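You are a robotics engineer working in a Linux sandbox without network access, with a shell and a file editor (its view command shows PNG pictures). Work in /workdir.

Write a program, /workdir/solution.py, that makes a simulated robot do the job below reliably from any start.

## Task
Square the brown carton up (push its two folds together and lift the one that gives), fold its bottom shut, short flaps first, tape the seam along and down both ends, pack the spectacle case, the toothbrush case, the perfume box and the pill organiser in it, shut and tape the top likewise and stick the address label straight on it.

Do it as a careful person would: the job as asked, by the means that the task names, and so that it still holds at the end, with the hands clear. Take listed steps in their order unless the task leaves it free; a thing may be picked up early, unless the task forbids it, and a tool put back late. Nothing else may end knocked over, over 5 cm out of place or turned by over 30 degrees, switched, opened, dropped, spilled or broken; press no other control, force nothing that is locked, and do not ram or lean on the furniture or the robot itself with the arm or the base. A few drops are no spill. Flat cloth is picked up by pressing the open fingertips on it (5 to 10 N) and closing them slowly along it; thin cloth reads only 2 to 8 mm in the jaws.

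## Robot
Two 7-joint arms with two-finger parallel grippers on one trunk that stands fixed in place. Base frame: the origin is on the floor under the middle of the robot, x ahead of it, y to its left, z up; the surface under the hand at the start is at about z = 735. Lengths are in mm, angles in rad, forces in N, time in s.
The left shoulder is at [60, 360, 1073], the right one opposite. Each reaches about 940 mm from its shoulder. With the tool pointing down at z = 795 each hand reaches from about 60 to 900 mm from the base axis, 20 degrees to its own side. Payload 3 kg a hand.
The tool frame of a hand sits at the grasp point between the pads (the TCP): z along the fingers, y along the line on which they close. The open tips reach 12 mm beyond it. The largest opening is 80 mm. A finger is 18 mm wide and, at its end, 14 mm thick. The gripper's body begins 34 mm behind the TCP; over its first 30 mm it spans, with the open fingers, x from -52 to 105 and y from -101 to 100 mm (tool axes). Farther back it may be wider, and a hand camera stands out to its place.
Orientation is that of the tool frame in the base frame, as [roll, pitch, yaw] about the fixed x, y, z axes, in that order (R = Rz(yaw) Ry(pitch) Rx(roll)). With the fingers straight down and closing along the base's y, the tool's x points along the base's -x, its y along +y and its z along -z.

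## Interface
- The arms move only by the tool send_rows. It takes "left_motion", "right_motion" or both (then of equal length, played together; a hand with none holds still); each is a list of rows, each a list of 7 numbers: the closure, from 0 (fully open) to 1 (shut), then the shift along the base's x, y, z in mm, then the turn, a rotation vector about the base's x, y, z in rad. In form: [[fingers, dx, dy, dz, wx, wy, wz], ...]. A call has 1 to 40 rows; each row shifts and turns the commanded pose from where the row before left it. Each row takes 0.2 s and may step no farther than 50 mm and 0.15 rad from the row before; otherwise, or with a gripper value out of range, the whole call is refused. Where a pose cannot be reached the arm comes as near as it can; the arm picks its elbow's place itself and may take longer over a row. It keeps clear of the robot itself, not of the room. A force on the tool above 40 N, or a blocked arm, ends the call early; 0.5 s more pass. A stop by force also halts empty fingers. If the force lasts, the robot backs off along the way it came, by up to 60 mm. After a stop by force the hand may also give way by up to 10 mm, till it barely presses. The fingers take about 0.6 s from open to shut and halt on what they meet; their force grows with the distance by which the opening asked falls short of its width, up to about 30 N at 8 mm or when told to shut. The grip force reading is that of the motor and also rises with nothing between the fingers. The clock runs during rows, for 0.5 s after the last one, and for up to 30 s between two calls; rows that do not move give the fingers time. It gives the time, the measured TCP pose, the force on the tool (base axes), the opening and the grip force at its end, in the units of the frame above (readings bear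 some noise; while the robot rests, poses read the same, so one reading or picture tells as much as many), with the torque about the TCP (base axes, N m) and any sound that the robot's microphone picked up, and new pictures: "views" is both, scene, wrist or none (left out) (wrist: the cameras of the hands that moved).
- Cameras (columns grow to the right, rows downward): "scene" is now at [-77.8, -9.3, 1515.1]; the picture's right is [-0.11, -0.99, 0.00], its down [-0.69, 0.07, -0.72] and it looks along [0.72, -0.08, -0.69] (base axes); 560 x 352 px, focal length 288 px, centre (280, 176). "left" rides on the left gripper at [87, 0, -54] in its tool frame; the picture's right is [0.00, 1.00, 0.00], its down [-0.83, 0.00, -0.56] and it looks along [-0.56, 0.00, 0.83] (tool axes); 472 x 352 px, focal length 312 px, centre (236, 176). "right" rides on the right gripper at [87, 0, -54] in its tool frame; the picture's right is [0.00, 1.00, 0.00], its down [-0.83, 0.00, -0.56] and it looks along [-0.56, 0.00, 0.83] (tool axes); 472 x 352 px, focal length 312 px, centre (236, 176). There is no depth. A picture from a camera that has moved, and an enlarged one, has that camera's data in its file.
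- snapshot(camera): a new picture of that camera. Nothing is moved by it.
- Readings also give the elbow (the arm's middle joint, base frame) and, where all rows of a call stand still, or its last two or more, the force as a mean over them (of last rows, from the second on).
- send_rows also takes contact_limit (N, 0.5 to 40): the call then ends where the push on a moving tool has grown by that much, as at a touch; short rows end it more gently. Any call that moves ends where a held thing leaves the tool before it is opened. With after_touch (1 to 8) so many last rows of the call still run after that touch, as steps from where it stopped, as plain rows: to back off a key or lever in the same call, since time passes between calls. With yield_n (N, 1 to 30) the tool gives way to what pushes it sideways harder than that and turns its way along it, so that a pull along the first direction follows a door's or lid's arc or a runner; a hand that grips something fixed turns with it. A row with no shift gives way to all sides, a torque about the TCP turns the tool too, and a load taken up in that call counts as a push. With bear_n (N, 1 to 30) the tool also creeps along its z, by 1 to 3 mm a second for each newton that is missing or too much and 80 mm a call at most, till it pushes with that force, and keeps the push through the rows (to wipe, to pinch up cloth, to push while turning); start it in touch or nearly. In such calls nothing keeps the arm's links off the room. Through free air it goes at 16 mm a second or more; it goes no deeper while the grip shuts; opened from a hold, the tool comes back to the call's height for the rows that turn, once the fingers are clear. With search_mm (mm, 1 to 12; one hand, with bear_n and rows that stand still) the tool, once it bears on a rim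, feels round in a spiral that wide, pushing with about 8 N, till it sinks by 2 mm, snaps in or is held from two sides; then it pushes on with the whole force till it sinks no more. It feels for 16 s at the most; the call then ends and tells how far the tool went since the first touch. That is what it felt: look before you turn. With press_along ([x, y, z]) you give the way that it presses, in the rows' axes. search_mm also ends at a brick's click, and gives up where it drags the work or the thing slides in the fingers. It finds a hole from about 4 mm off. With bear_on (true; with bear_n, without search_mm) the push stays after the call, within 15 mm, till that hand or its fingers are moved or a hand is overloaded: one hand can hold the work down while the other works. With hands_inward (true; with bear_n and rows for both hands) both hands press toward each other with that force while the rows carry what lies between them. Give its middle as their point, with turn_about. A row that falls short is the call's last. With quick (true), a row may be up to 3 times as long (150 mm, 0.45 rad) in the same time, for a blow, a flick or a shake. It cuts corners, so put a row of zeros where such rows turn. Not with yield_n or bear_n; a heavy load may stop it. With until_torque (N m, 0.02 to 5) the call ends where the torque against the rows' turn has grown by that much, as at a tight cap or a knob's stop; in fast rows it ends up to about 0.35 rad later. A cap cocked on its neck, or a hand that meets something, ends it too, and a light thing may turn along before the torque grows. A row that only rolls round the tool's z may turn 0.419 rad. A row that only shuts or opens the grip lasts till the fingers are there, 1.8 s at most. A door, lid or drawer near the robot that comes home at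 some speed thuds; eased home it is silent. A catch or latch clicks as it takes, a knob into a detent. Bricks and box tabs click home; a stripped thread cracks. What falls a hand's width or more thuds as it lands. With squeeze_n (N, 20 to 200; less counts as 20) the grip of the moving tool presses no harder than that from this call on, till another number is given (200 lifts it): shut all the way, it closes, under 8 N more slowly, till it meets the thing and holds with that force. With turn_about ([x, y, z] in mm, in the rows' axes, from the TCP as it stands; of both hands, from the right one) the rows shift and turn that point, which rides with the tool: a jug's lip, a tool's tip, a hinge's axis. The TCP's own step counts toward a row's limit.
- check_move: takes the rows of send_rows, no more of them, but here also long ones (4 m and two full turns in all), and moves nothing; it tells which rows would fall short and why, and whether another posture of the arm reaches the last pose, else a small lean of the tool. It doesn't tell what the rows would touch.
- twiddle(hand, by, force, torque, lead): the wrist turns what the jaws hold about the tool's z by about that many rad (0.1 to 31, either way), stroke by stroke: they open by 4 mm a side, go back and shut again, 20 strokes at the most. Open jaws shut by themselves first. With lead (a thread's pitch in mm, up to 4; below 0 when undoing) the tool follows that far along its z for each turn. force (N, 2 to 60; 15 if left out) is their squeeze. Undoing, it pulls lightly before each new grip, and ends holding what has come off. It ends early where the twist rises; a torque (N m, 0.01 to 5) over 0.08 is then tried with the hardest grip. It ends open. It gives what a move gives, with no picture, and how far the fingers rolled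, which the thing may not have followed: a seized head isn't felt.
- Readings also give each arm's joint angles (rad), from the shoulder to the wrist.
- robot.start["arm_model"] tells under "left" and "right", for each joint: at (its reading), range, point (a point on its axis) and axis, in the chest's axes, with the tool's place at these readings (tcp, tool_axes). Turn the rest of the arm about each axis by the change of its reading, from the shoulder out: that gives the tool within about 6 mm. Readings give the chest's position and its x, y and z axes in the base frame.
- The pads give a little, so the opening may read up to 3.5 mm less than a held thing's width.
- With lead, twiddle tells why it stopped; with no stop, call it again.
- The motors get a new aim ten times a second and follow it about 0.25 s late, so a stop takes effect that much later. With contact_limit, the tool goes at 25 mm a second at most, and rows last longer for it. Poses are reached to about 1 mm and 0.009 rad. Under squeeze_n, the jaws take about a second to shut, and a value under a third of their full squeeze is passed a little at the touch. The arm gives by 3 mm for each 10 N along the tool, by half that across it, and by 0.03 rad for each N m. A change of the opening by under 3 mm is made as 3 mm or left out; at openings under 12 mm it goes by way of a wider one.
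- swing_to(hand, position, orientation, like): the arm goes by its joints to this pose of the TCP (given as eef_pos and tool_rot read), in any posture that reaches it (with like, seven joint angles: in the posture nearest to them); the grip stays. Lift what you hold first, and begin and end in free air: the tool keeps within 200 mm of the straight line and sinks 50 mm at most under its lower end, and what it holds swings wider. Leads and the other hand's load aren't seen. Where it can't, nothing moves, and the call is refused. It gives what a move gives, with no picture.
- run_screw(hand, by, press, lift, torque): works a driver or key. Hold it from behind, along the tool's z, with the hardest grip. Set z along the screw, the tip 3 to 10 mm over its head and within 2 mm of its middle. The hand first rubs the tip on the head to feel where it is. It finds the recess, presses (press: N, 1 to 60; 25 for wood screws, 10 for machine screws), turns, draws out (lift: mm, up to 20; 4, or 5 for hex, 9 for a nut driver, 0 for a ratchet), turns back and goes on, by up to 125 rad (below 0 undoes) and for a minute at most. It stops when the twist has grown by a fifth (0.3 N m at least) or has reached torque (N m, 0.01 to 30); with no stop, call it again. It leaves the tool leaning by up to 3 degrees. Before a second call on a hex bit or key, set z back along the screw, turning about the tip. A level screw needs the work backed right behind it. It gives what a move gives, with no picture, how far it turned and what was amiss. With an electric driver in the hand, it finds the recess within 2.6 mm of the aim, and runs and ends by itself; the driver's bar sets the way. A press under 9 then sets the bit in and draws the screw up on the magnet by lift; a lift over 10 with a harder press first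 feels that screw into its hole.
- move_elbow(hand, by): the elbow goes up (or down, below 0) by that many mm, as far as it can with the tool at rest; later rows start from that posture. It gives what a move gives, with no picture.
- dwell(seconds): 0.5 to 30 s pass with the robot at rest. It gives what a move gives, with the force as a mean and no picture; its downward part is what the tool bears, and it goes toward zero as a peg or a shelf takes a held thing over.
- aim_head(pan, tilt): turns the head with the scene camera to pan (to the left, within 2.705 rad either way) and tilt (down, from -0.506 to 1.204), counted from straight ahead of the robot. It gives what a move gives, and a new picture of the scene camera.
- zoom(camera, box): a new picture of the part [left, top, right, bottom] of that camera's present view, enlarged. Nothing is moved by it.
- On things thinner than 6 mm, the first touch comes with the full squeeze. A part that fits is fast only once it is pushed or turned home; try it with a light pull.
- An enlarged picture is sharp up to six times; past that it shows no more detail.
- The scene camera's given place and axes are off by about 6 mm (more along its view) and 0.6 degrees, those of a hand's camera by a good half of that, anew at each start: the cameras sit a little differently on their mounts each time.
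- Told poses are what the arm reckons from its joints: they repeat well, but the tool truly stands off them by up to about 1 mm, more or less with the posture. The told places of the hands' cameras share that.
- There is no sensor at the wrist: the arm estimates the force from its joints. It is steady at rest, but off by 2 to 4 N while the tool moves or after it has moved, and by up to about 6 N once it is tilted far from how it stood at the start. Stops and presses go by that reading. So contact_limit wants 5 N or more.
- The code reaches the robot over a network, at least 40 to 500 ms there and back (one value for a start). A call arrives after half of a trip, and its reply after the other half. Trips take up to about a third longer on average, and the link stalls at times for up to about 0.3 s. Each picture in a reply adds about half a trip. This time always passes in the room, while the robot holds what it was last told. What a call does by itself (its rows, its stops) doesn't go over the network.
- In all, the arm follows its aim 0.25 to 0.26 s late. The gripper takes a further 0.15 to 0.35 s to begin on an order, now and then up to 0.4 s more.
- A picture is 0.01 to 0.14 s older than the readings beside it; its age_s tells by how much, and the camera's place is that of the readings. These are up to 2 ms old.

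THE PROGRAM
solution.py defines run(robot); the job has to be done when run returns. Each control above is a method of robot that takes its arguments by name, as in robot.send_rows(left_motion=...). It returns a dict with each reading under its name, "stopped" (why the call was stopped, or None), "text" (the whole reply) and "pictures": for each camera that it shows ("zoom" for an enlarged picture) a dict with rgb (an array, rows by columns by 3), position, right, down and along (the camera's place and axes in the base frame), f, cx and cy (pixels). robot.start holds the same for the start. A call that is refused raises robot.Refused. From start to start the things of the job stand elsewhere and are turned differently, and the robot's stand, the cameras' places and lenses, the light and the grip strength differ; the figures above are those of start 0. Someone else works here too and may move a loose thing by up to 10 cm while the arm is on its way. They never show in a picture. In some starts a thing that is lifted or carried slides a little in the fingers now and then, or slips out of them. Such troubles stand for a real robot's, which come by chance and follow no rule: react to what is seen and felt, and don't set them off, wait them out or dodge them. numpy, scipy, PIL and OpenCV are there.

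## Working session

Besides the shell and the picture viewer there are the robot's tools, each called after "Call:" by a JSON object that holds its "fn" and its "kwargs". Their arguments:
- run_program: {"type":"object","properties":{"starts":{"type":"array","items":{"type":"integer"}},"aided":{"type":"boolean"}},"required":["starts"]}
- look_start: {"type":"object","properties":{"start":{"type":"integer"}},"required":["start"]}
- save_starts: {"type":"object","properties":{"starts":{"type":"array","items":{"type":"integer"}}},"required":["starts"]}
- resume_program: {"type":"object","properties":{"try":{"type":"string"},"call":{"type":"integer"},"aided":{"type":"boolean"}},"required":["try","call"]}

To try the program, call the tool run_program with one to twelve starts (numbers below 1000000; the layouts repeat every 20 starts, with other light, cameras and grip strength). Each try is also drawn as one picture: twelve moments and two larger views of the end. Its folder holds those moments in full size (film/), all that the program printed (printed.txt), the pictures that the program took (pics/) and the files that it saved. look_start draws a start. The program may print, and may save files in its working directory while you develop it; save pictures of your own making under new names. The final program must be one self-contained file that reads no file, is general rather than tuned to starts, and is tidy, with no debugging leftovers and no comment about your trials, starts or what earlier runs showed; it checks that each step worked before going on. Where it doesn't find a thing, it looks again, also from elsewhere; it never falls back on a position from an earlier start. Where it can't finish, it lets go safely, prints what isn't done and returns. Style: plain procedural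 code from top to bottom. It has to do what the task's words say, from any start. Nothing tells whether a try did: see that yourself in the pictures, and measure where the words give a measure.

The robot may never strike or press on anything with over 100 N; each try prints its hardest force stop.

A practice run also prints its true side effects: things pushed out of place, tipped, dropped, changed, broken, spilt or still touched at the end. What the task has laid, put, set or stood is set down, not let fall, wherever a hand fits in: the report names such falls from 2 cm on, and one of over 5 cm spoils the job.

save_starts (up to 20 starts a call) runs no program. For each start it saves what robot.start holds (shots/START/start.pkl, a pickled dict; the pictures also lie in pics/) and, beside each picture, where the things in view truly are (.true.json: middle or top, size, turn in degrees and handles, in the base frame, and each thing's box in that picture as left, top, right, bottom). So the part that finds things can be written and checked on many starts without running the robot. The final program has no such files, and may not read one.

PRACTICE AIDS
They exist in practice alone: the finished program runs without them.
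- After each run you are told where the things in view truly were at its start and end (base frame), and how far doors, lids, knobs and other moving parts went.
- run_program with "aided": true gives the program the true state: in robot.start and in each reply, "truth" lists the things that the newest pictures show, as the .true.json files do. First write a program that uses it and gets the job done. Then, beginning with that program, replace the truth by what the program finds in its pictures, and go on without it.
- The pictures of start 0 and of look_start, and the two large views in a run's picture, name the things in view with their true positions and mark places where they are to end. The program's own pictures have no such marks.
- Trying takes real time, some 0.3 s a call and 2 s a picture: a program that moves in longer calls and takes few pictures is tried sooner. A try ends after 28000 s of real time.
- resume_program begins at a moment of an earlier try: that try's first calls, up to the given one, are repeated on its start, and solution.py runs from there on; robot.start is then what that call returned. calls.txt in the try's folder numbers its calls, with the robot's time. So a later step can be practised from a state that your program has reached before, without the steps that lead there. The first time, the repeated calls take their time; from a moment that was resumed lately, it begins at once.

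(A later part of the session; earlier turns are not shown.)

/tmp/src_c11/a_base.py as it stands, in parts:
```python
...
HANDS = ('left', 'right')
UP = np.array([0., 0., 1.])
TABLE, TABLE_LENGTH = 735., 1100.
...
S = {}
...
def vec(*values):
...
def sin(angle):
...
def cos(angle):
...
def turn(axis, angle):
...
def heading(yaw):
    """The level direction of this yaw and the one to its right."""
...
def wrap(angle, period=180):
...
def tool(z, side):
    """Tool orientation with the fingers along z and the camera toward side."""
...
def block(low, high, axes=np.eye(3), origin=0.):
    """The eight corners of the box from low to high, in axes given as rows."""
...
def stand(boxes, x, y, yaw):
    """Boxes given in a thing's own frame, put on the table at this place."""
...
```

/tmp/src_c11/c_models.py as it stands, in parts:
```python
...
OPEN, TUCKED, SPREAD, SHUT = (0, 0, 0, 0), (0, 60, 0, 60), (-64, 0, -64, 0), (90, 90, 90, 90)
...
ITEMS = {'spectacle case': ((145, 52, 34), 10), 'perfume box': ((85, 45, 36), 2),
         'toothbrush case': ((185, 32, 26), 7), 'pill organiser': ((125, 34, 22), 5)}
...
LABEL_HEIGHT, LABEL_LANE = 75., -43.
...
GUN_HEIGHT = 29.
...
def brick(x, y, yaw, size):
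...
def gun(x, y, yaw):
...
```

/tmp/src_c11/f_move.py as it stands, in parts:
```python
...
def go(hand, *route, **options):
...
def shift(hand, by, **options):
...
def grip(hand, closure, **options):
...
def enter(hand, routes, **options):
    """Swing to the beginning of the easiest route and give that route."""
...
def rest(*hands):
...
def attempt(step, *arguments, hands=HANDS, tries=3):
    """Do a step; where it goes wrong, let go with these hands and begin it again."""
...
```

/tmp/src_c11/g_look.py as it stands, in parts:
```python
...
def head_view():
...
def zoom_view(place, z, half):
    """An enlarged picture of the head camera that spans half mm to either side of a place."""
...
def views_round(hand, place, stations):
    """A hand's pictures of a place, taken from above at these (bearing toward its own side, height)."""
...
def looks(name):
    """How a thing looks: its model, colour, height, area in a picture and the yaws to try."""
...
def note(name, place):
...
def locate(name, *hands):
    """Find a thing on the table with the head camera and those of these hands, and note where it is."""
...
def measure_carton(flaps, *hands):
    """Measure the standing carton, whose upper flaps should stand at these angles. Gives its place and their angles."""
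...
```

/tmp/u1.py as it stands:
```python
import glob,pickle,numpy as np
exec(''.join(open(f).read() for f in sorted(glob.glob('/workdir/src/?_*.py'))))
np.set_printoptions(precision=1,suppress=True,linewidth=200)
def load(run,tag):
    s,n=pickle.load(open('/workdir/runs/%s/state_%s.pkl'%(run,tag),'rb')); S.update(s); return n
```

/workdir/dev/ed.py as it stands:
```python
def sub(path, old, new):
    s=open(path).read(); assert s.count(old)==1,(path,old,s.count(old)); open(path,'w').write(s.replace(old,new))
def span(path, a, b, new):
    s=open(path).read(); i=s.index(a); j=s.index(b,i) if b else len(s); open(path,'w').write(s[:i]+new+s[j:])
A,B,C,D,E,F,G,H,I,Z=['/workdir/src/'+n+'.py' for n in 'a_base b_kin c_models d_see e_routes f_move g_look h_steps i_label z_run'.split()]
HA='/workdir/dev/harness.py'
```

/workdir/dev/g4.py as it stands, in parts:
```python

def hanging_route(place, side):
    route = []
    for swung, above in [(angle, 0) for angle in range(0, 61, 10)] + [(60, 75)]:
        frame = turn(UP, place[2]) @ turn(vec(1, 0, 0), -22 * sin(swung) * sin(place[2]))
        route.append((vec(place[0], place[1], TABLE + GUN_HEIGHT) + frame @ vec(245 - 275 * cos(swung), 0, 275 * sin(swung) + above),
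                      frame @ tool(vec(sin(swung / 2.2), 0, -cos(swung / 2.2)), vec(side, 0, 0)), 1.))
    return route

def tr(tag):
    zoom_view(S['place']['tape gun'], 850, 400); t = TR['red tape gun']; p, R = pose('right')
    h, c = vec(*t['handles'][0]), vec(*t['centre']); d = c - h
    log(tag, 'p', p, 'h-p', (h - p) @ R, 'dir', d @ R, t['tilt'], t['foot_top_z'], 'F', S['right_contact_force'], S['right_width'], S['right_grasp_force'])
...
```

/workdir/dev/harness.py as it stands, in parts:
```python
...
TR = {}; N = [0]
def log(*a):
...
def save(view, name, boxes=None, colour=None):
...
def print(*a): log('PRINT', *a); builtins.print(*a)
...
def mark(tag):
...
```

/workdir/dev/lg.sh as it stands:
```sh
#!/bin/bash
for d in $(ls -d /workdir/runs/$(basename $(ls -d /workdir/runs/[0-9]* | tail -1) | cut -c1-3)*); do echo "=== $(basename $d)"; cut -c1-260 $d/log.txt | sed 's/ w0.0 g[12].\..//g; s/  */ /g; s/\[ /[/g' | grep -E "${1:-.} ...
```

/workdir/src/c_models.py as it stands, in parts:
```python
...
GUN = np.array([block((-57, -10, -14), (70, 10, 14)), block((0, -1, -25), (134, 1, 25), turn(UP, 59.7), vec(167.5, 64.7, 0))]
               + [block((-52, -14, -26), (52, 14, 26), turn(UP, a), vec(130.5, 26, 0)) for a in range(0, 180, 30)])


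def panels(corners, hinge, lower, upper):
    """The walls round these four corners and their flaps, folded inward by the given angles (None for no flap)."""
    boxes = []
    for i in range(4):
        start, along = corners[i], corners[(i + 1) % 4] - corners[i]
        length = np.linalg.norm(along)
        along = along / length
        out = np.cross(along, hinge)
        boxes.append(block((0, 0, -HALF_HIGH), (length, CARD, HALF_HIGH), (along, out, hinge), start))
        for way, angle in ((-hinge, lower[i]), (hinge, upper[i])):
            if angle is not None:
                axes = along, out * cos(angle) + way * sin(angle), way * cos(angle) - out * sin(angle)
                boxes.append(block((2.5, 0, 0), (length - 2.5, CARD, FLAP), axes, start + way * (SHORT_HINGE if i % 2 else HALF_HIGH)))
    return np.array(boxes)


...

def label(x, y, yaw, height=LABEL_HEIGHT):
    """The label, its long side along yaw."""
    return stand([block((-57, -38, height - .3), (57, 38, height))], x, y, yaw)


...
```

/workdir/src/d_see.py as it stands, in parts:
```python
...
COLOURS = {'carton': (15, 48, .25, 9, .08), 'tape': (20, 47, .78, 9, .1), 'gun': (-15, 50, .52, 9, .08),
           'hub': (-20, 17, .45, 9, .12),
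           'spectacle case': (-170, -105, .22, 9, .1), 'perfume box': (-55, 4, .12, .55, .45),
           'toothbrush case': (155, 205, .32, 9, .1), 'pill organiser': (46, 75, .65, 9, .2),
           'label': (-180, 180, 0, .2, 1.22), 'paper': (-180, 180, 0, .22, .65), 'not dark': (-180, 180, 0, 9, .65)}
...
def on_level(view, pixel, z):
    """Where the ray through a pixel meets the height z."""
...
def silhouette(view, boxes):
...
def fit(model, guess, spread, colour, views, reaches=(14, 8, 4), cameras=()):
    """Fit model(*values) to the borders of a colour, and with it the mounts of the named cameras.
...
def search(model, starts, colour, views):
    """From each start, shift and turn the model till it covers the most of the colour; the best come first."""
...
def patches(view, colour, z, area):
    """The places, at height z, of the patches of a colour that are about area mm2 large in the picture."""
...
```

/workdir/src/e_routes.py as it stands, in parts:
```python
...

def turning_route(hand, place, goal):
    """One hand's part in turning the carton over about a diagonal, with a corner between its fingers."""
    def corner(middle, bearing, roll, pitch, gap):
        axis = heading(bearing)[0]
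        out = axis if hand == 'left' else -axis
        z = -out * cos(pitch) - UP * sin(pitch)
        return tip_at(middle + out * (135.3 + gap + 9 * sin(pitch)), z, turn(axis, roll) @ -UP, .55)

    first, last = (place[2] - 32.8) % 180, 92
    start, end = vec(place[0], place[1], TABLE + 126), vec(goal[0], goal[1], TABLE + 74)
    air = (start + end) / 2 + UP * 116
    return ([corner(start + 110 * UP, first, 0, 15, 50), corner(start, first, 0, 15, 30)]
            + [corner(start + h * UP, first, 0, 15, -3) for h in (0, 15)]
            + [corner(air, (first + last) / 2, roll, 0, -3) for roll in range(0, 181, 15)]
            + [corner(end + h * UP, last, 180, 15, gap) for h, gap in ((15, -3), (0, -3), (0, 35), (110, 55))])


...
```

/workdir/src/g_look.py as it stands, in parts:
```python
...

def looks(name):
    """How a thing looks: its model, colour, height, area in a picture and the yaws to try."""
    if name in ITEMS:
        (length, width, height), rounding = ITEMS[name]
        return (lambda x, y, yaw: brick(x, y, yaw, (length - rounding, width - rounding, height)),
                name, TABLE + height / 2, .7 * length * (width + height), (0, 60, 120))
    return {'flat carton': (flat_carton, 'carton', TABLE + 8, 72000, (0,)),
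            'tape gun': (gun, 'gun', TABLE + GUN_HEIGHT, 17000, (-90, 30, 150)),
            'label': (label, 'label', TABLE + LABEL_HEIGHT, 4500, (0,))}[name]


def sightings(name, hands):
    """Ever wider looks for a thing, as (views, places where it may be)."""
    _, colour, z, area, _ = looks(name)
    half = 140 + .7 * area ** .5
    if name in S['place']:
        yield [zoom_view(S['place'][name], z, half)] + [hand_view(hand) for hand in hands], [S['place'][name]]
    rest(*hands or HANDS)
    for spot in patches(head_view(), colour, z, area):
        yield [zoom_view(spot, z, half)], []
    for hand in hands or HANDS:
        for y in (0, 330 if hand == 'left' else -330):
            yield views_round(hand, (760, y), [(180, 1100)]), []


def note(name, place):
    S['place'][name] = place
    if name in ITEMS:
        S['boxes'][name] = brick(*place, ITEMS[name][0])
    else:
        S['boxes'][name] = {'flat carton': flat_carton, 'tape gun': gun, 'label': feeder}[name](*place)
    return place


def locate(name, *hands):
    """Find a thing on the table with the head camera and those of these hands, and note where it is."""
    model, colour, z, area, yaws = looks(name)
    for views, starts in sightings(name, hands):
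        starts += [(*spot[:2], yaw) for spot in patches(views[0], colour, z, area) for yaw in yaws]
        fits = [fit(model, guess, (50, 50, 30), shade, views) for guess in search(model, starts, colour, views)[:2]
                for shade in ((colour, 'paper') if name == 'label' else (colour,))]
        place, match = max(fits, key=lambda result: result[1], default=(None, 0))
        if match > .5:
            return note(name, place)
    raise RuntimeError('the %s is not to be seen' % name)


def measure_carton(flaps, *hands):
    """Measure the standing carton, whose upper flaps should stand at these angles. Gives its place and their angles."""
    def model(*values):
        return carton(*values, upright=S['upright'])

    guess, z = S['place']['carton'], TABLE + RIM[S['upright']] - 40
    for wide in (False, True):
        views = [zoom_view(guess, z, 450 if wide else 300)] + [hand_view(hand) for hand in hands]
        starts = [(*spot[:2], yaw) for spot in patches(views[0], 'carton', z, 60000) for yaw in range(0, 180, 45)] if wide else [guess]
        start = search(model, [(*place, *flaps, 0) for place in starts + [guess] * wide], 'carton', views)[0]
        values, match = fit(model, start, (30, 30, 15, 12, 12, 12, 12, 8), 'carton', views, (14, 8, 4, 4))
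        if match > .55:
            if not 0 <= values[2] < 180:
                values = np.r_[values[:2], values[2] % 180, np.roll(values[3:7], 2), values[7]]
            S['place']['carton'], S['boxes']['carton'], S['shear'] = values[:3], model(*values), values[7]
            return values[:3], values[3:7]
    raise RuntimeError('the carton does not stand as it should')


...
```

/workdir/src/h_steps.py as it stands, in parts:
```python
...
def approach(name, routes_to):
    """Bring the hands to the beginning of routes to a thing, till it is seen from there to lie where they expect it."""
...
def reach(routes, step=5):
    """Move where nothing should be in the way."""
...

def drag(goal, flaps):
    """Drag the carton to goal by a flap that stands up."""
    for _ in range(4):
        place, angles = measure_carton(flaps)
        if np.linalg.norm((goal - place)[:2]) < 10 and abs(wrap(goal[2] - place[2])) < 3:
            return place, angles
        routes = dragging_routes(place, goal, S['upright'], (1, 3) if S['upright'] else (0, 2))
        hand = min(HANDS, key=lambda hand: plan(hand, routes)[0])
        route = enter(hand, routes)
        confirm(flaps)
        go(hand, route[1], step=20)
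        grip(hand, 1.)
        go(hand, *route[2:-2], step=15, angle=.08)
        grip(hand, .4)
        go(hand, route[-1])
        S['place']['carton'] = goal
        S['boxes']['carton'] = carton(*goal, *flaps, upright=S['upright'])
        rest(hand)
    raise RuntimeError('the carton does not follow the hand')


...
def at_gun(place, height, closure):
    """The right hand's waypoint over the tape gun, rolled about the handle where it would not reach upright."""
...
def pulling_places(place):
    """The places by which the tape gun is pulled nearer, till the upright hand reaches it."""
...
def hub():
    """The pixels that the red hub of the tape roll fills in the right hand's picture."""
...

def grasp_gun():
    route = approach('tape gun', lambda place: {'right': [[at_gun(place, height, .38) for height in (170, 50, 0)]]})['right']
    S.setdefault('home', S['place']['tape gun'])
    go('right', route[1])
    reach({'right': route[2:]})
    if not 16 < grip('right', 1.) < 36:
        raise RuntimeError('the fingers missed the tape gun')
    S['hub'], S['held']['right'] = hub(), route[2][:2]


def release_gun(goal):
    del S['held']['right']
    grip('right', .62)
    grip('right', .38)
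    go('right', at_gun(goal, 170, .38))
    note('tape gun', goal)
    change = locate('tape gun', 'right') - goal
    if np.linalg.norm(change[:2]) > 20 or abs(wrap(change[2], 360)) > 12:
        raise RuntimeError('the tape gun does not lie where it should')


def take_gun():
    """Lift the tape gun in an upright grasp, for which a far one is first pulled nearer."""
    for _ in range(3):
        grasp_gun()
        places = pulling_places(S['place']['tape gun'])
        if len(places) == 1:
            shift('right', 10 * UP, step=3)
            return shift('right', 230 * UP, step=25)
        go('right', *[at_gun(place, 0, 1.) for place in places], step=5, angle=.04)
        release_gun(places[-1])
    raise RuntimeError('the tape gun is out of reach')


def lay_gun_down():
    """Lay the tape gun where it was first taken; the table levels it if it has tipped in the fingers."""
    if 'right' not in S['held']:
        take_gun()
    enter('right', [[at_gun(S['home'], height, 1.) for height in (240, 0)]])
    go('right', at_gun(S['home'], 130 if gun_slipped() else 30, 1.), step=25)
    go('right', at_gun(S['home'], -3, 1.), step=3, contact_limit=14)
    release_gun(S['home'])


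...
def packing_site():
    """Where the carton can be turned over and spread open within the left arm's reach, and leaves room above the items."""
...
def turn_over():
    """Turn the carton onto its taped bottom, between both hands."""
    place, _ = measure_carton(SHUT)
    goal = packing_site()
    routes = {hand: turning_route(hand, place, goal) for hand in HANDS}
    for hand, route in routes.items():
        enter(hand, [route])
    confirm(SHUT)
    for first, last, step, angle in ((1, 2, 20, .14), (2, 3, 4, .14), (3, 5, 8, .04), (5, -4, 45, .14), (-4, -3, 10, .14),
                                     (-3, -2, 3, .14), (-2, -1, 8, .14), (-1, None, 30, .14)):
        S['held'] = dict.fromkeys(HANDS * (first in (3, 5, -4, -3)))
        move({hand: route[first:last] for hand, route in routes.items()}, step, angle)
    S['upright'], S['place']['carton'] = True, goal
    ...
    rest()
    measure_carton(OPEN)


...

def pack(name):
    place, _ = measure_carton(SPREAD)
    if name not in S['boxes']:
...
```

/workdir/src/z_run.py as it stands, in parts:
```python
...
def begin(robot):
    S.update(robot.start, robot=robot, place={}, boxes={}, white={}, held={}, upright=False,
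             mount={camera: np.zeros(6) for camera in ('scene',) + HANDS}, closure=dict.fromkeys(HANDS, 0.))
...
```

```bash
cd /workdir; dev/lg.sh . | tail -n +11; python3 dev/mont.py 2 1 runs/097*/a_zoom.png runs/097*/a_hand.png
```

```text
[39] tape gun [812.6 -305.6 -80.2] err [-0.4 1.4 -0.2] [0.78, 0.79]
[39] [812.6 -305.6 -80.2]
[39] (np.float64(0.5500486943296995), array([0. , 0.8, 0.2, 1.2, -0.1, 1.1, -1.6])) (np.float64(0.6479578271151291), array([0.6, 0.3, -0.7, 1.9, -0.4, 0.6, 1.7]))
[44] grasp p [807.9 -277.1 763.6] h-p [30.3 0.1 -0.4] dir [93.3 -17.4 -0. ] 0 [735.0, 793.0] F [0.6, -0.4, 1.2] 22.0 17.0
[46] up p [731.2 -430.1 1059.3] h-p [-5. 0. 38.2] dir [-5.3 -17.5 93.2] 68 [786.0, 1114.0] F [0.3, 2.2, -3.4] 22.0 21.1
[55] turned p [732.1 -429. 1060.7] h-p [6.7 0.3 40.3] dir [24.2 -17.8 90. ] 102 [764.0, 1099.0] F [-0.8, 2.5, -4.0] 22.0 21.4
[57] down p [755.7 -425.2 991.1] h-p [7.3 0. 40.7] dir [24.2 -16.9 89.6] 102 [695.0, 1031.0] F [-0.3, 2.2, 0.9] 22.0 19.8
[59] down p [766.1 -382.7 968.2] h-p [0.3 6.2 40.1] dir [7.3 -3.5 95.3] 108 [683.0, 1014.0] F [-0.9, 1.1, 3.8] 24.7 22.0
[61] down p [777.5 -346.1 938.1] h-p [-8.9 11. 37.2] dir [-14.6 9.7 93.5] 115 [673.0, 990.0] F [0.6, 1.9, 2.8] 28.1 21.2
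[63] down p [789.6 -316.5 900.2] h-p [-26.1 8.6 28.7] dir [-49.4 5.9 80.1] 132 [679.0, 957.0] F [0.4, 1.0, 0.1] 28.1 16.0
[65] down p [799.3 -294. 857.1] h-p [-35.9 1.9 17.2] dir [-78.8 -13.6 51.3] 154 [706.0, 905.0] F [0.1, 1.7, 0.8] 23.6 20.2
[67] down p [806.5 -280.4 811.6] h-p [-38.7 -0.2 7.6] dir [-89.9 -17.4 25.8] 168 [723.0, 850.0] F [0.3, 0.2, 0.7] 22.0 19.5
[69] down p [808.7 -275.8 765.3] h-p [-38.7 -0.2 -0.4] dir [-93.5 -17. 1.6] 179 [733.0, 796.0] F [0.7, 0.6, 0.9] 22.0 19.9
[76] {'name': 'red tape gun', 'centre': [815.0, -405.0, 762.0], 'size': [307.0, 125.0, 58.0], 'yaw': -80.0, 'tilt': 176, 'foot_top_z': [722.0, 803.0], 'handles': [[816.0, -310.0, 756.0]]}
[76] == mark flipped t=104
[76] (np.float64(0.560765480619125), array([-0. , 0.8, 0.2, 1.2, -0.1, 1.1, -1.6])) (np.float64(0.6479578271151291), array([0.6, 0.3, -0.7, 1.9, -0.4, 0.6, 1.7]))
[81] grasp p [810.7 -280.7 764.3] h-p [29.8 -0.2 8.2] dir [93.2 18.3 -6.3] 176 [723.0, 802.0] F [0.4, 0.7, 1.6] 22.0 16.6
[83] up p [735. -434.1 1060. ] h-p [-17.5 -0.2 38.6] dir [-9.6 16.8 93.4] 111 [767.0, 1097.0] F [-0.2, 2.5, -5.6] 22.0 21.2
[92] turned p [731.5 -429.3 1060.4] h-p [5.5 0.8 44.2] dir [39.7 16.8 85.6] 88 [771.0, 1104.0] F [0.0, 2.1, -4.5] 22.0 21.3
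[94] down p [756.2 -424.4 994.4] h-p [0.4 8.6 41.1] dir [29.9 36.9 82.8] 80 [728.0, 1059.0] F [0.1, 2.5, 3.5] 26.2 22.1
[96] down p [764.3 -383.5 966.9] h-p [-24.6 -0.6 37.3] dir [-24.5 16.2 91.3] 54 [725.0, 1027.0] F [-2.0, 2.5, 0.6] 22.0 19.2
[98] down p [776.7 -347.2 936.7] h-p [-33.1 0.4 31.5] dir [-46.3 16.8 80.8] 44 [727.0, 997.0] F [-0.5, 1.2, 0.0] 22.0 18.2
[100] down p [788.6 -317.7 899.8] h-p [-40.2 0.7 22.5] dir [-65.4 17.2 66.7] 33 [728.0, 958.0] F [-0.2, 1.6, -0.7] 22.0 17.1
[102] down p [797.9 -296. 858.4] h-p [-45.4 0.4 12.9] dir [-80.4 17.4 47.8] 23 [730.0, 911.0] F [0.5, 0.5, -0.7] 22.0 17.8
[104] down p [805.7 -281.9 812.6] h-p [-47.8 0.2 2.5] dir [-89.6 17.6 26.5] 12 [733.0, 860.0] F [-0.8, 1.0, -0.3] 22.0 18.2
[106] down p [808.4 -277.3 765.8] h-p [-46.3 -0.3 -8.3] dir [-93.3 17.4 3.8] 2 [735.0, 806.0] F [-0.3, 1.4, -1.2] 22.0 18.1
[113] {'name': 'red tape gun', 'centre': [846.0, -412.0, 764.0], 'size': [307.0, 125.0, 58.0], 'yaw': -80.0, 'tilt': 0, 'foot_top_z': [735.0, 793.0], 'handles': [[812.0, -322.0, 764.0]]}
```

View /workdir/m.png

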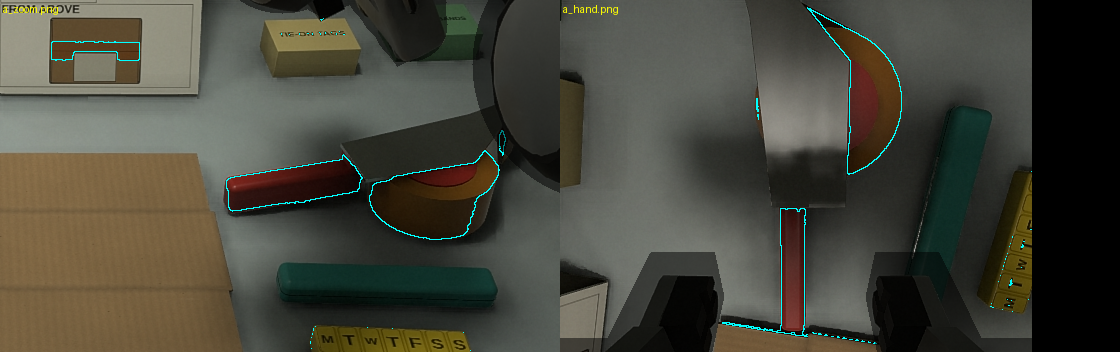

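```bash
cd /workdir; python3 - <<'E'
exec(open('/workdir/dev/ed.py').read())
sub(C,"""for a in range(0, 180, 30)])
""","""for a in range(0, 180, 30)])
# What its side plate leaves in sight when it lies overturned.
OVERTURNED_GUN = np.array([block((-57, -10, -21), (58, 10, 7))]
                          + [block((22, -14, -26), (52, 14, 26), turn(UP, a), vec(130.5, -26, 0)) for a in range(30, 151, 30)])
""")
sub(C,"""def label(x""","""def overturned_gun(x, y, yaw):
    return stand(OVERTURNED_GUN + UP * GUN_HEIGHT, x, y, yaw)


def label(x""")
span(G,"def looks(name)","def note(",'''def looks(name):
    """How a thing looks: its models, colours, height, area in a picture and the yaws to try."""
    if name in ITEMS:
        (length, width, height), rounding = ITEMS[name]
        return ([lambda x, y, yaw: brick(x, y, yaw, (length - rounding, width - rounding, height))],
                [name], TABLE + height / 2, .7 * length * (width + height), (0, 60, 120))
    return {'flat carton': ([flat_carton], ['carton'], TABLE + 8, 72000, (0,)),
            'tape gun': ([gun, overturned_gun], ['gun'], TABLE + GUN_HEIGHT, 12000, range(-90, 270, 60)),
            'label': ([label], ['label', 'paper'], TABLE + LABEL_HEIGHT, 4500, (0,))}[name]


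def past_carton(*views):
    """These views without what the standing carton covers."""
    if 'carton' not in S['boxes']:
        return views
    return [dict(view, hidden=view['hidden'] | (silhouette(view, S['boxes']['carton']) > 0)) for view in views]


def sightings(name, hands):
    """Ever wider looks for a thing, as (views, places where it may be)."""
    _, colours, z, area, _ = looks(name)
    half = 140 + .7 * area ** .5
    if name in S['place']:
        yield past_carton(zoom_view(S['place'][name], z, half), *map(hand_view, hands)), [S['place'][name]]
    rest(*hands or HANDS)
    for spot in patches(*past_carton(head_view()), colours[0], z, area):
        yield past_carton(zoom_view(spot, z, half)), []
    for y, hand in product((330, 450, 0), hands or HANDS):
        yield past_carton(*views_round(hand, (760, y if hand == 'left' else -y), [(180, 1100)])), []


''')
span(G,"def locate(name","def measure_carton",'''def locate(name, *hands):
    """Find a thing on the table with the head camera and those of these hands, and note where and how it lies."""
    models, colours, z, area, yaws = looks(name)
    for views, starts in sightings(name, hands):
        starts += [(*spot[:2], yaw) for spot in patches(views[0], colours[0], z, area) for yaw in yaws]
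        fits = [(*fit(model, guess, (50, 50, 30), colour, views), model)
                for model in models for guess in search(model, starts, colours[0], views)[:2] for colour in colours]
        place, match, model = max(fits, key=lambda result: result[1], default=(None, 0, None))
        if match > .5:
            S['overturned'][name] = model != models[0]
            return note(name, place)
    raise RuntimeError('the %s is not to be seen' % name)


''')
sub(Z,"held={}, upright=False,","held={}, overturned={}, upright=False,")
sub(E,"def turning_route(hand",'''def hanging_route(place, side):
    """The way from the lying tape gun's butt up to where it hangs along the fingers, with the camera toward its nose (1) or butt."""
    route = []
    for swung, above in [(angle, 0) for angle in range(0, 61, 10)] + [(60, 75)]:
        frame = turn(UP, place[2]) @ turn(vec(1, 0, 0), -22 * sin(swung) * sin(place[2]))
        route.append((vec(place[0], place[1], TABLE + GUN_HEIGHT) + frame @ vec(245 - 271 * cos(swung), 0, 271 * sin(swung) + above),
                      frame @ tool(vec(sin(swung / 2.2), 0, -cos(swung / 2.2)), vec(side, 0, 0)), 1.))
    return route


def turning_route(hand''')
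span(H,"def grasp_gun():","def release_gun",'''def grasp_gun():
    """Grasp the tape gun near its roll, or lightly at its butt if it lies overturned."""
    def routes_to(place):
        if not S['overturned']['tape gun']:
            return {'right': [[at_gun(place, height, .38) for height in (170, 50, 0)]]}
        up = hanging_route(place, 1)
        return {'right': [[(up[0][0] + height * UP, up[0][1], .38) for height in (170, 50, -6)] + up]}

    route = approach('tape gun', routes_to)['right']
    S.setdefault('home', S['place']['tape gun'])
    go('right', route[1])
    reach({'right': route[2:3]})
    if not 16 < grip('right', 1., squeeze_n=20 if S['overturned']['tape gun'] else 200) < 36:
        raise RuntimeError('the fingers missed the tape gun')
    S['hub'], S['held']['right'] = hub(), route[2][:2]


def turn_gun_over():
    """Lift the overturned tape gun till it hangs, spin it about its length and lay it down the right way up."""
    goal = pulling_places(S['home'])[-1]
    go('right', *hanging_route(S['place']['tape gun'], 1), step=12)
    go('right', *enter('right', [hanging_route(goal, -1)[::-1]]), step=8)
    del S['held']['right']
    grip('right', .55, squeeze_n=200)
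    shift('right', 170 * UP)
    note('tape gun', goal)
    S['overturned']['tape gun'] = False


''')
span(H,"def take_gun():","def lay_gun_down",'''def take_gun():
    """Lift the tape gun in an upright grasp, for which it may first have to be turned over or pulled nearer."""
    for _ in range(4):
        grasp_gun()
        places = pulling_places(S['place']['tape gun'])
        if S['overturned']['tape gun']:
            turn_gun_over()
        elif len(places) > 1:
            go('right', *[at_gun(place, 0, 1.) for place in places], step=5, angle=.04)
            release_gun(places[-1])
        else:
            shift('right', 10 * UP, step=3)
            return shift('right', 230 * UP, step=25)
    raise RuntimeError('the tape gun cannot be taken up')


''')
sub(H,"""    if np.linalg.norm(change[:2]) > 20 or abs(wrap(change[2], 360)) > 12:""","""    if np.linalg.norm(change[:2]) > 20 or abs(wrap(change[2], 360)) > 12 or S['overturned']['tape gun']:""")
E
cat > /tmp/u4.py <<'E'
exec(open('/tmp/u1.py').read())
import time
for f in ['097_start49/a.pkl','097_start49/b.pkl','095_start51/gun.pkl']:
    d=pickle.load(open('/workdir/runs/'+f,'rb')); S.clear(); S.update(d['S']); t=d['TR']['red tape gun']; print(f,t['handles'],t['yaw'],t['tilt'])
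    for views in (d['views'],d['views'][:1],d['views'][1:]):
        views=past_carton(*[{k:x for k,x in v.items() if k not in COLOURS} for v in views])
        models, colours, z, area, yaws = looks('tape gun'); t0=time.time()
        starts=[(*spot[:2], yaw) for spot in patches(views[0], colours[0], z, area) for yaw in yaws]
        print(len(starts),[(model.__name__[:3],*[x.round(2).tolist() for x in fit(model, guess, (50, 50, 30), 'gun', views)]) for model in models for guess in search(model, starts, colours[0], views)[:2]],'%.1f s'%(time.time()-t0))
E
python3 /tmp/u4.py
```

```text
097_start49/a.pkl [[816.0, -310.0, 756.0]] -80.0 176
12 [('gun', [779.93, -461.7, 296.12], 0.14), ('gun', [782.58, -460.81, 303.52], 0.11), ('ove', [814.7, -307.22, -80.26], 0.59), ('ove', [814.7, -307.19, -80.26], 0.59)] 0.9 s
12 [('gun', [803.25, -440.57, -75.55], 0.37), ('gun', [803.26, -440.56, -75.54], 0.37), ('ove', [813.32, -307.65, -78.73], 0.59), ('ove', [813.31, -307.65, -78.73], 0.59)] 0.5 s
12 [('gun', [783.08, -460.64, 279.95], 0.36), ('gun', [783.2, -460.95, -79.87], 0.34), ('ove', [814.75, -306.84, -80.52], 0.67), ('ove', [814.75, -306.84, -80.52], 0.67)] 0.4 s
097_start49/b.pkl [[812.0, -322.0, 764.0]] -80.0 0
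6 [('gun', [811.59, -321.21, -79.8], 0.86), ('gun', [811.59, -321.22, -79.8], 0.86), ('ove', [916.35, -565.31, 126.01], 0.46), ('ove', [844.74, -391.12, -55.01], 0.13)] 0.6 s
6 [('gun', [811.66, -321.81, -80.08], 0.77), ('gun', [811.66, -321.81, 279.92], 0.77), ('ove', [821.24, -315.94, -60.41], 0.2), ('ove', [826.29, -318.8, -62.45], 0.22)] 0.3 s
12 [('gun', [811.5, -320.54, -79.66], 0.96), ('gun', [811.5, -320.51, -79.66], 0.97), ('ove', [805.54, -323.76, -54.55], 0.32), ('ove', [785.48, -335.02, -44.61], 0.26)] 0.4 s
095_start51/gun.pkl [[770.0, -312.0, 764.0]] -87.0 0
6 [('gun', [749.4, -561.92, 54.96], 0.4), ('gun', [765.58, -567.75, 62.36], 0.41), ('ove', [785.84, -397.57, -73.15], 0.16), ('ove', [785.81, -397.61, -73.07], 0.16)] 0.5 s
6 [('gun', [770.44, -312.04, -87.09], 0.77), ('gun', [770.44, -312.04, -87.09], 0.77), ('ove', [781.51, -309.73, -67.49], 0.24), ('ove', [789.47, -397.84, -77.31], 0.32)] 0.3 s
12 [('gun', [769.04, -311.64, -86.54], 0.95), ('gun', [769.04, -311.63, -86.54], 0.95), ('ove', [747.57, -320.28, -54.39], 0.3), ('ove', [766.09, -312.81, -62.99], 0.26)] 0.4 s
```

```bash
cd /workdir; cat > /tmp/u5.py <<'E'
exec(open('/tmp/u1.py').read())
from PIL import Image
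d=pickle.load(open('/workdir/runs/097_start49/a.pkl','rb')); S.update(d['S']); ims=[]
for v in d['views']:
    v={k:x for k,x in v.items() if k not in COLOURS}
    im=v['rgb'].copy(); s=silhouette(v,overturned_gun(815.3,-308,-80)); im[(s-cv2.erode(s,np.ones((3,3),np.uint8)))>0]=(0,255,0); ims.append(im)
Image.fromarray(np.hstack(ims)).save('/workdir/m.png')
v=d['views'][1]
for px in [(246,208),(288,208),(291,62),(289,174),(247,8),(190,5),(212,208),(341,100)]:
    p=on_level(v,vec(*px),TABLE+52); print(px,(turn(UP,-80).T@(p-vec(815.3,-308,0)))[:2])
E
python3 /tmp/u5.py
```

```text
(246, 208) [ 52.3 -10.9]
(288, 208) [ 52.3 -42.7]
(291, 62) [159.4 -43.2]
(289, 174) [ 78.2 -43.1]
(247, 8) [196.4 -11.4]
(190, 5) [198.5  28.9]
(212, 208) [52.4 14.9]
(341, 100) [132.4 -80.2]
```

View /workdir/m.png

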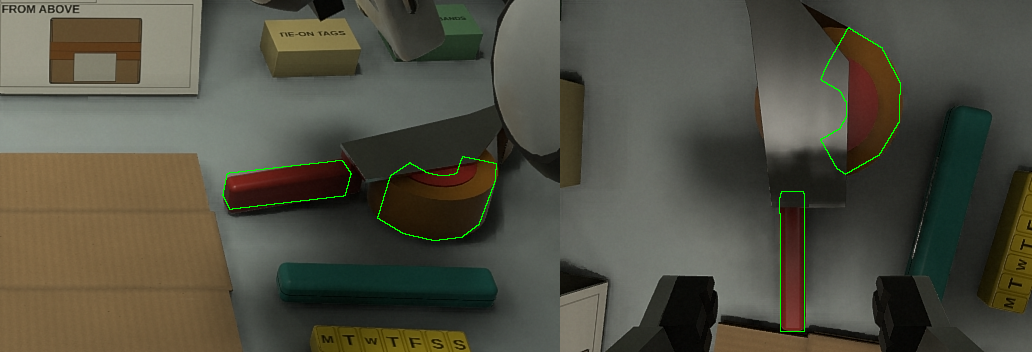

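```bash
cd /workdir; python3 - <<'E'
exec(open('/workdir/dev/ed.py').read())
span(C,"OVERTURNED_GUN =","\n\ndef panels",'''OVERTURNED_GUN = np.array([block((-57, -10, -21), (54, 10, 7))]
                          + [[(130.5 + side * half, y, z) for half, y in edges for side in (1, -1) for z in (-27, 23)]
                             for edges in (((50, -43), (37, -65)), ((37, -65), (14, -78)))])
''')
span(G,"        starts += [(*spot[:2], yaw) for spot in patches(views[0], colours[0]","        place, match, model",'''        spots, fits = patches(views[0], colours[0], z, area), []
        for model in models:
            guesses = starts + [(*(spot - model(0, 0, yaw).mean((0, 1)))[:2], yaw) for spot in spots for yaw in yaws]
            fits += [(*fit(model, guess, (50, 50, 30), colour, views), model)
                     for guess in search(model, guesses, colours[0], views)[:2] for colour in colours]
''')
E
sed -i 's/starts=\[(\*spot\[:2\], yaw) for spot in patches(views\[0\], colours\[0\], z, area) for yaw in yaws\]/starts=lambda model:[(*(spot - model(0, 0, yaw).mean((0, 1)))[:2], yaw) for spot in patches(views[0], colours[0], z, area) for yaw in yaws]/; s/len(starts),//; s/search(model, starts,/search(model, starts(model),/' /tmp/u4.py; python3 /tmp/u4.py
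```

```text
097_start49/a.pkl [[816.0, -310.0, 756.0]] -80.0 176
[('gun', [885.49, -550.95, 112.64], 0.31), ('gun', [804.71, -307.82, -98.45], 0.23), ('ove', [814.74, -307.9, -80.56], 0.61), ('ove', [778.75, -437.55, 97.28], 0.29)] 0.7 s
[('gun', [887.09, -549.42, 112.66], 0.28), ('gun', [898.8, -538.57, 117.93], 0.31), ('ove', [812.2, -303.01, -75.5], 0.64), ('ove', [812.21, -302.73, -75.6], 0.65)] 0.4 s
[('gun', [782.28, -456.19, -80.34], 0.38), ('gun', [812.07, -291.22, 99.85], 0.8), ('ove', [814.7, -307.02, -80.9], 0.71), ('ove', [779.16, -440.42, 97.63], 0.46)] 0.4 s
097_start49/b.pkl [[812.0, -322.0, 764.0]] -80.0 0
[('gun', [811.59, -321.21, -79.8], 0.86), ('gun', [985.25, -491.57, 148.14], 0.46), ('ove', [816.78, -570.69, 81.07], 0.47), ('ove', [823.65, -317.68, -62.92], 0.23)] 0.4 s
[('gun', [811.66, -321.81, -80.08], 0.77), ('gun', [770.55, -544.17, 36.47], 0.39), ('ove', [815.84, -571.6, 80.19], 0.55), ('ove', [820.13, -313.2, -59.32], 0.24)] 0.2 s
[('gun', [811.5, -320.54, -79.65], 0.96), ('gun', [811.5, -320.54, -79.65], 0.96), ('ove', [819.94, -570.57, 82.62], 0.43), ('ove', [939.7, -575.67, 150.98], 0.05)] 0.4 s
095_start51/gun.pkl [[770.0, -312.0, 764.0]] -87.0 0
[('gun', [769.66, -311.8, -86.78], 0.85), ('gun', [917.04, -509.92, 137.53], 0.4), ('ove', [764.74, -568.29, 83.65], 0.42), ('ove', [778.63, -310.04, -68.78], 0.25)] 0.4 s
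[('gun', [770.42, -311.88, -86.99], 0.76), ('gun', [716.96, -544.47, 38.26], 0.34), ('ove', [782.47, -309.32, -67.4], 0.23), ('ove', [782.24, -309.31, -67.31], 0.23)] 0.3 s
[('gun', [769.04, -311.64, -86.54], 0.95), ('gun', [824.11, -571.32, 87.97], 0.5), ('ove', [759.85, -566.27, 81.71], 0.46), ('ove', [751.61, -318.1, -56.73], 0.32)] 0.4 s
```

```bash
cd /workdir; python3 - <<'E'
exec(open('/workdir/dev/ed.py').read())
sub(H,'''def drag(goal, flaps):
    """Drag the carton to goal by a flap that stands up."""''','''def drag(goal, flaps, slack=10):
    """Drag the carton by a flap that stands up, till it is within slack of goal."""''')
sub(H,"< 10 and abs(wrap(goal[2] - place[2])) < 3:","< slack and abs(wrap(goal[2] - place[2])) < .3 * slack:")
sub(H,"    goal = packing_site()\n","    goal = S['site'] = packing_site()\n")
sub(H,"""def pack(name):
    place, _ = measure_carton(SPREAD)""","""def pack(name):
    place, _ = drag(S['site'], SPREAD, 25)""")
E
cat > dev/g5.py <<'E'

def extra_step():
    place = locate('tape gun'); S['home'] = place
    grasp_gun(); release_gun(S['place']['tape gun']); place = S['home'] = S['place']['tape gun']
    d = (30, -22, 175, 50)[int(S['place']['spectacle case'][1]) % 4]
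    roll = place[:2] + 130 * heading(place[2])[0][:2] + vec(12, 0)
    goal = vec(*(roll - (130 if d < 90 else 95) * heading(place[2] + d)[0][:2]), place[2] + d); log('goal', d, goal)
    up, down = hanging_route(place, 1), hanging_route(goal, -1)[::-1]
    way = [(up[0][0] + 150 * UP, up[0][1], .38), (*up[0][:2], .38)] + up
    enter('right', [way]); go('right', way[1], step=10); grip('right', 1., squeeze_n=20); S['held']['right'] = up[0][:2]
    go('right', *up, step=12); go('right', *enter('right', [down]), step=8)
    del S['held']['right']; grip('right', .55, squeeze_n=200); shift('right', 150 * UP); rest('right'); head_view(); log(TR['red tape gun']); mark('flipped')
    attempt(tape, tries=1); mark(6); head_view(); log(TR['red tape gun'])
E
python3 dev/build.py - - 0 5 dev/g5.py
```

```text
(no output)
```

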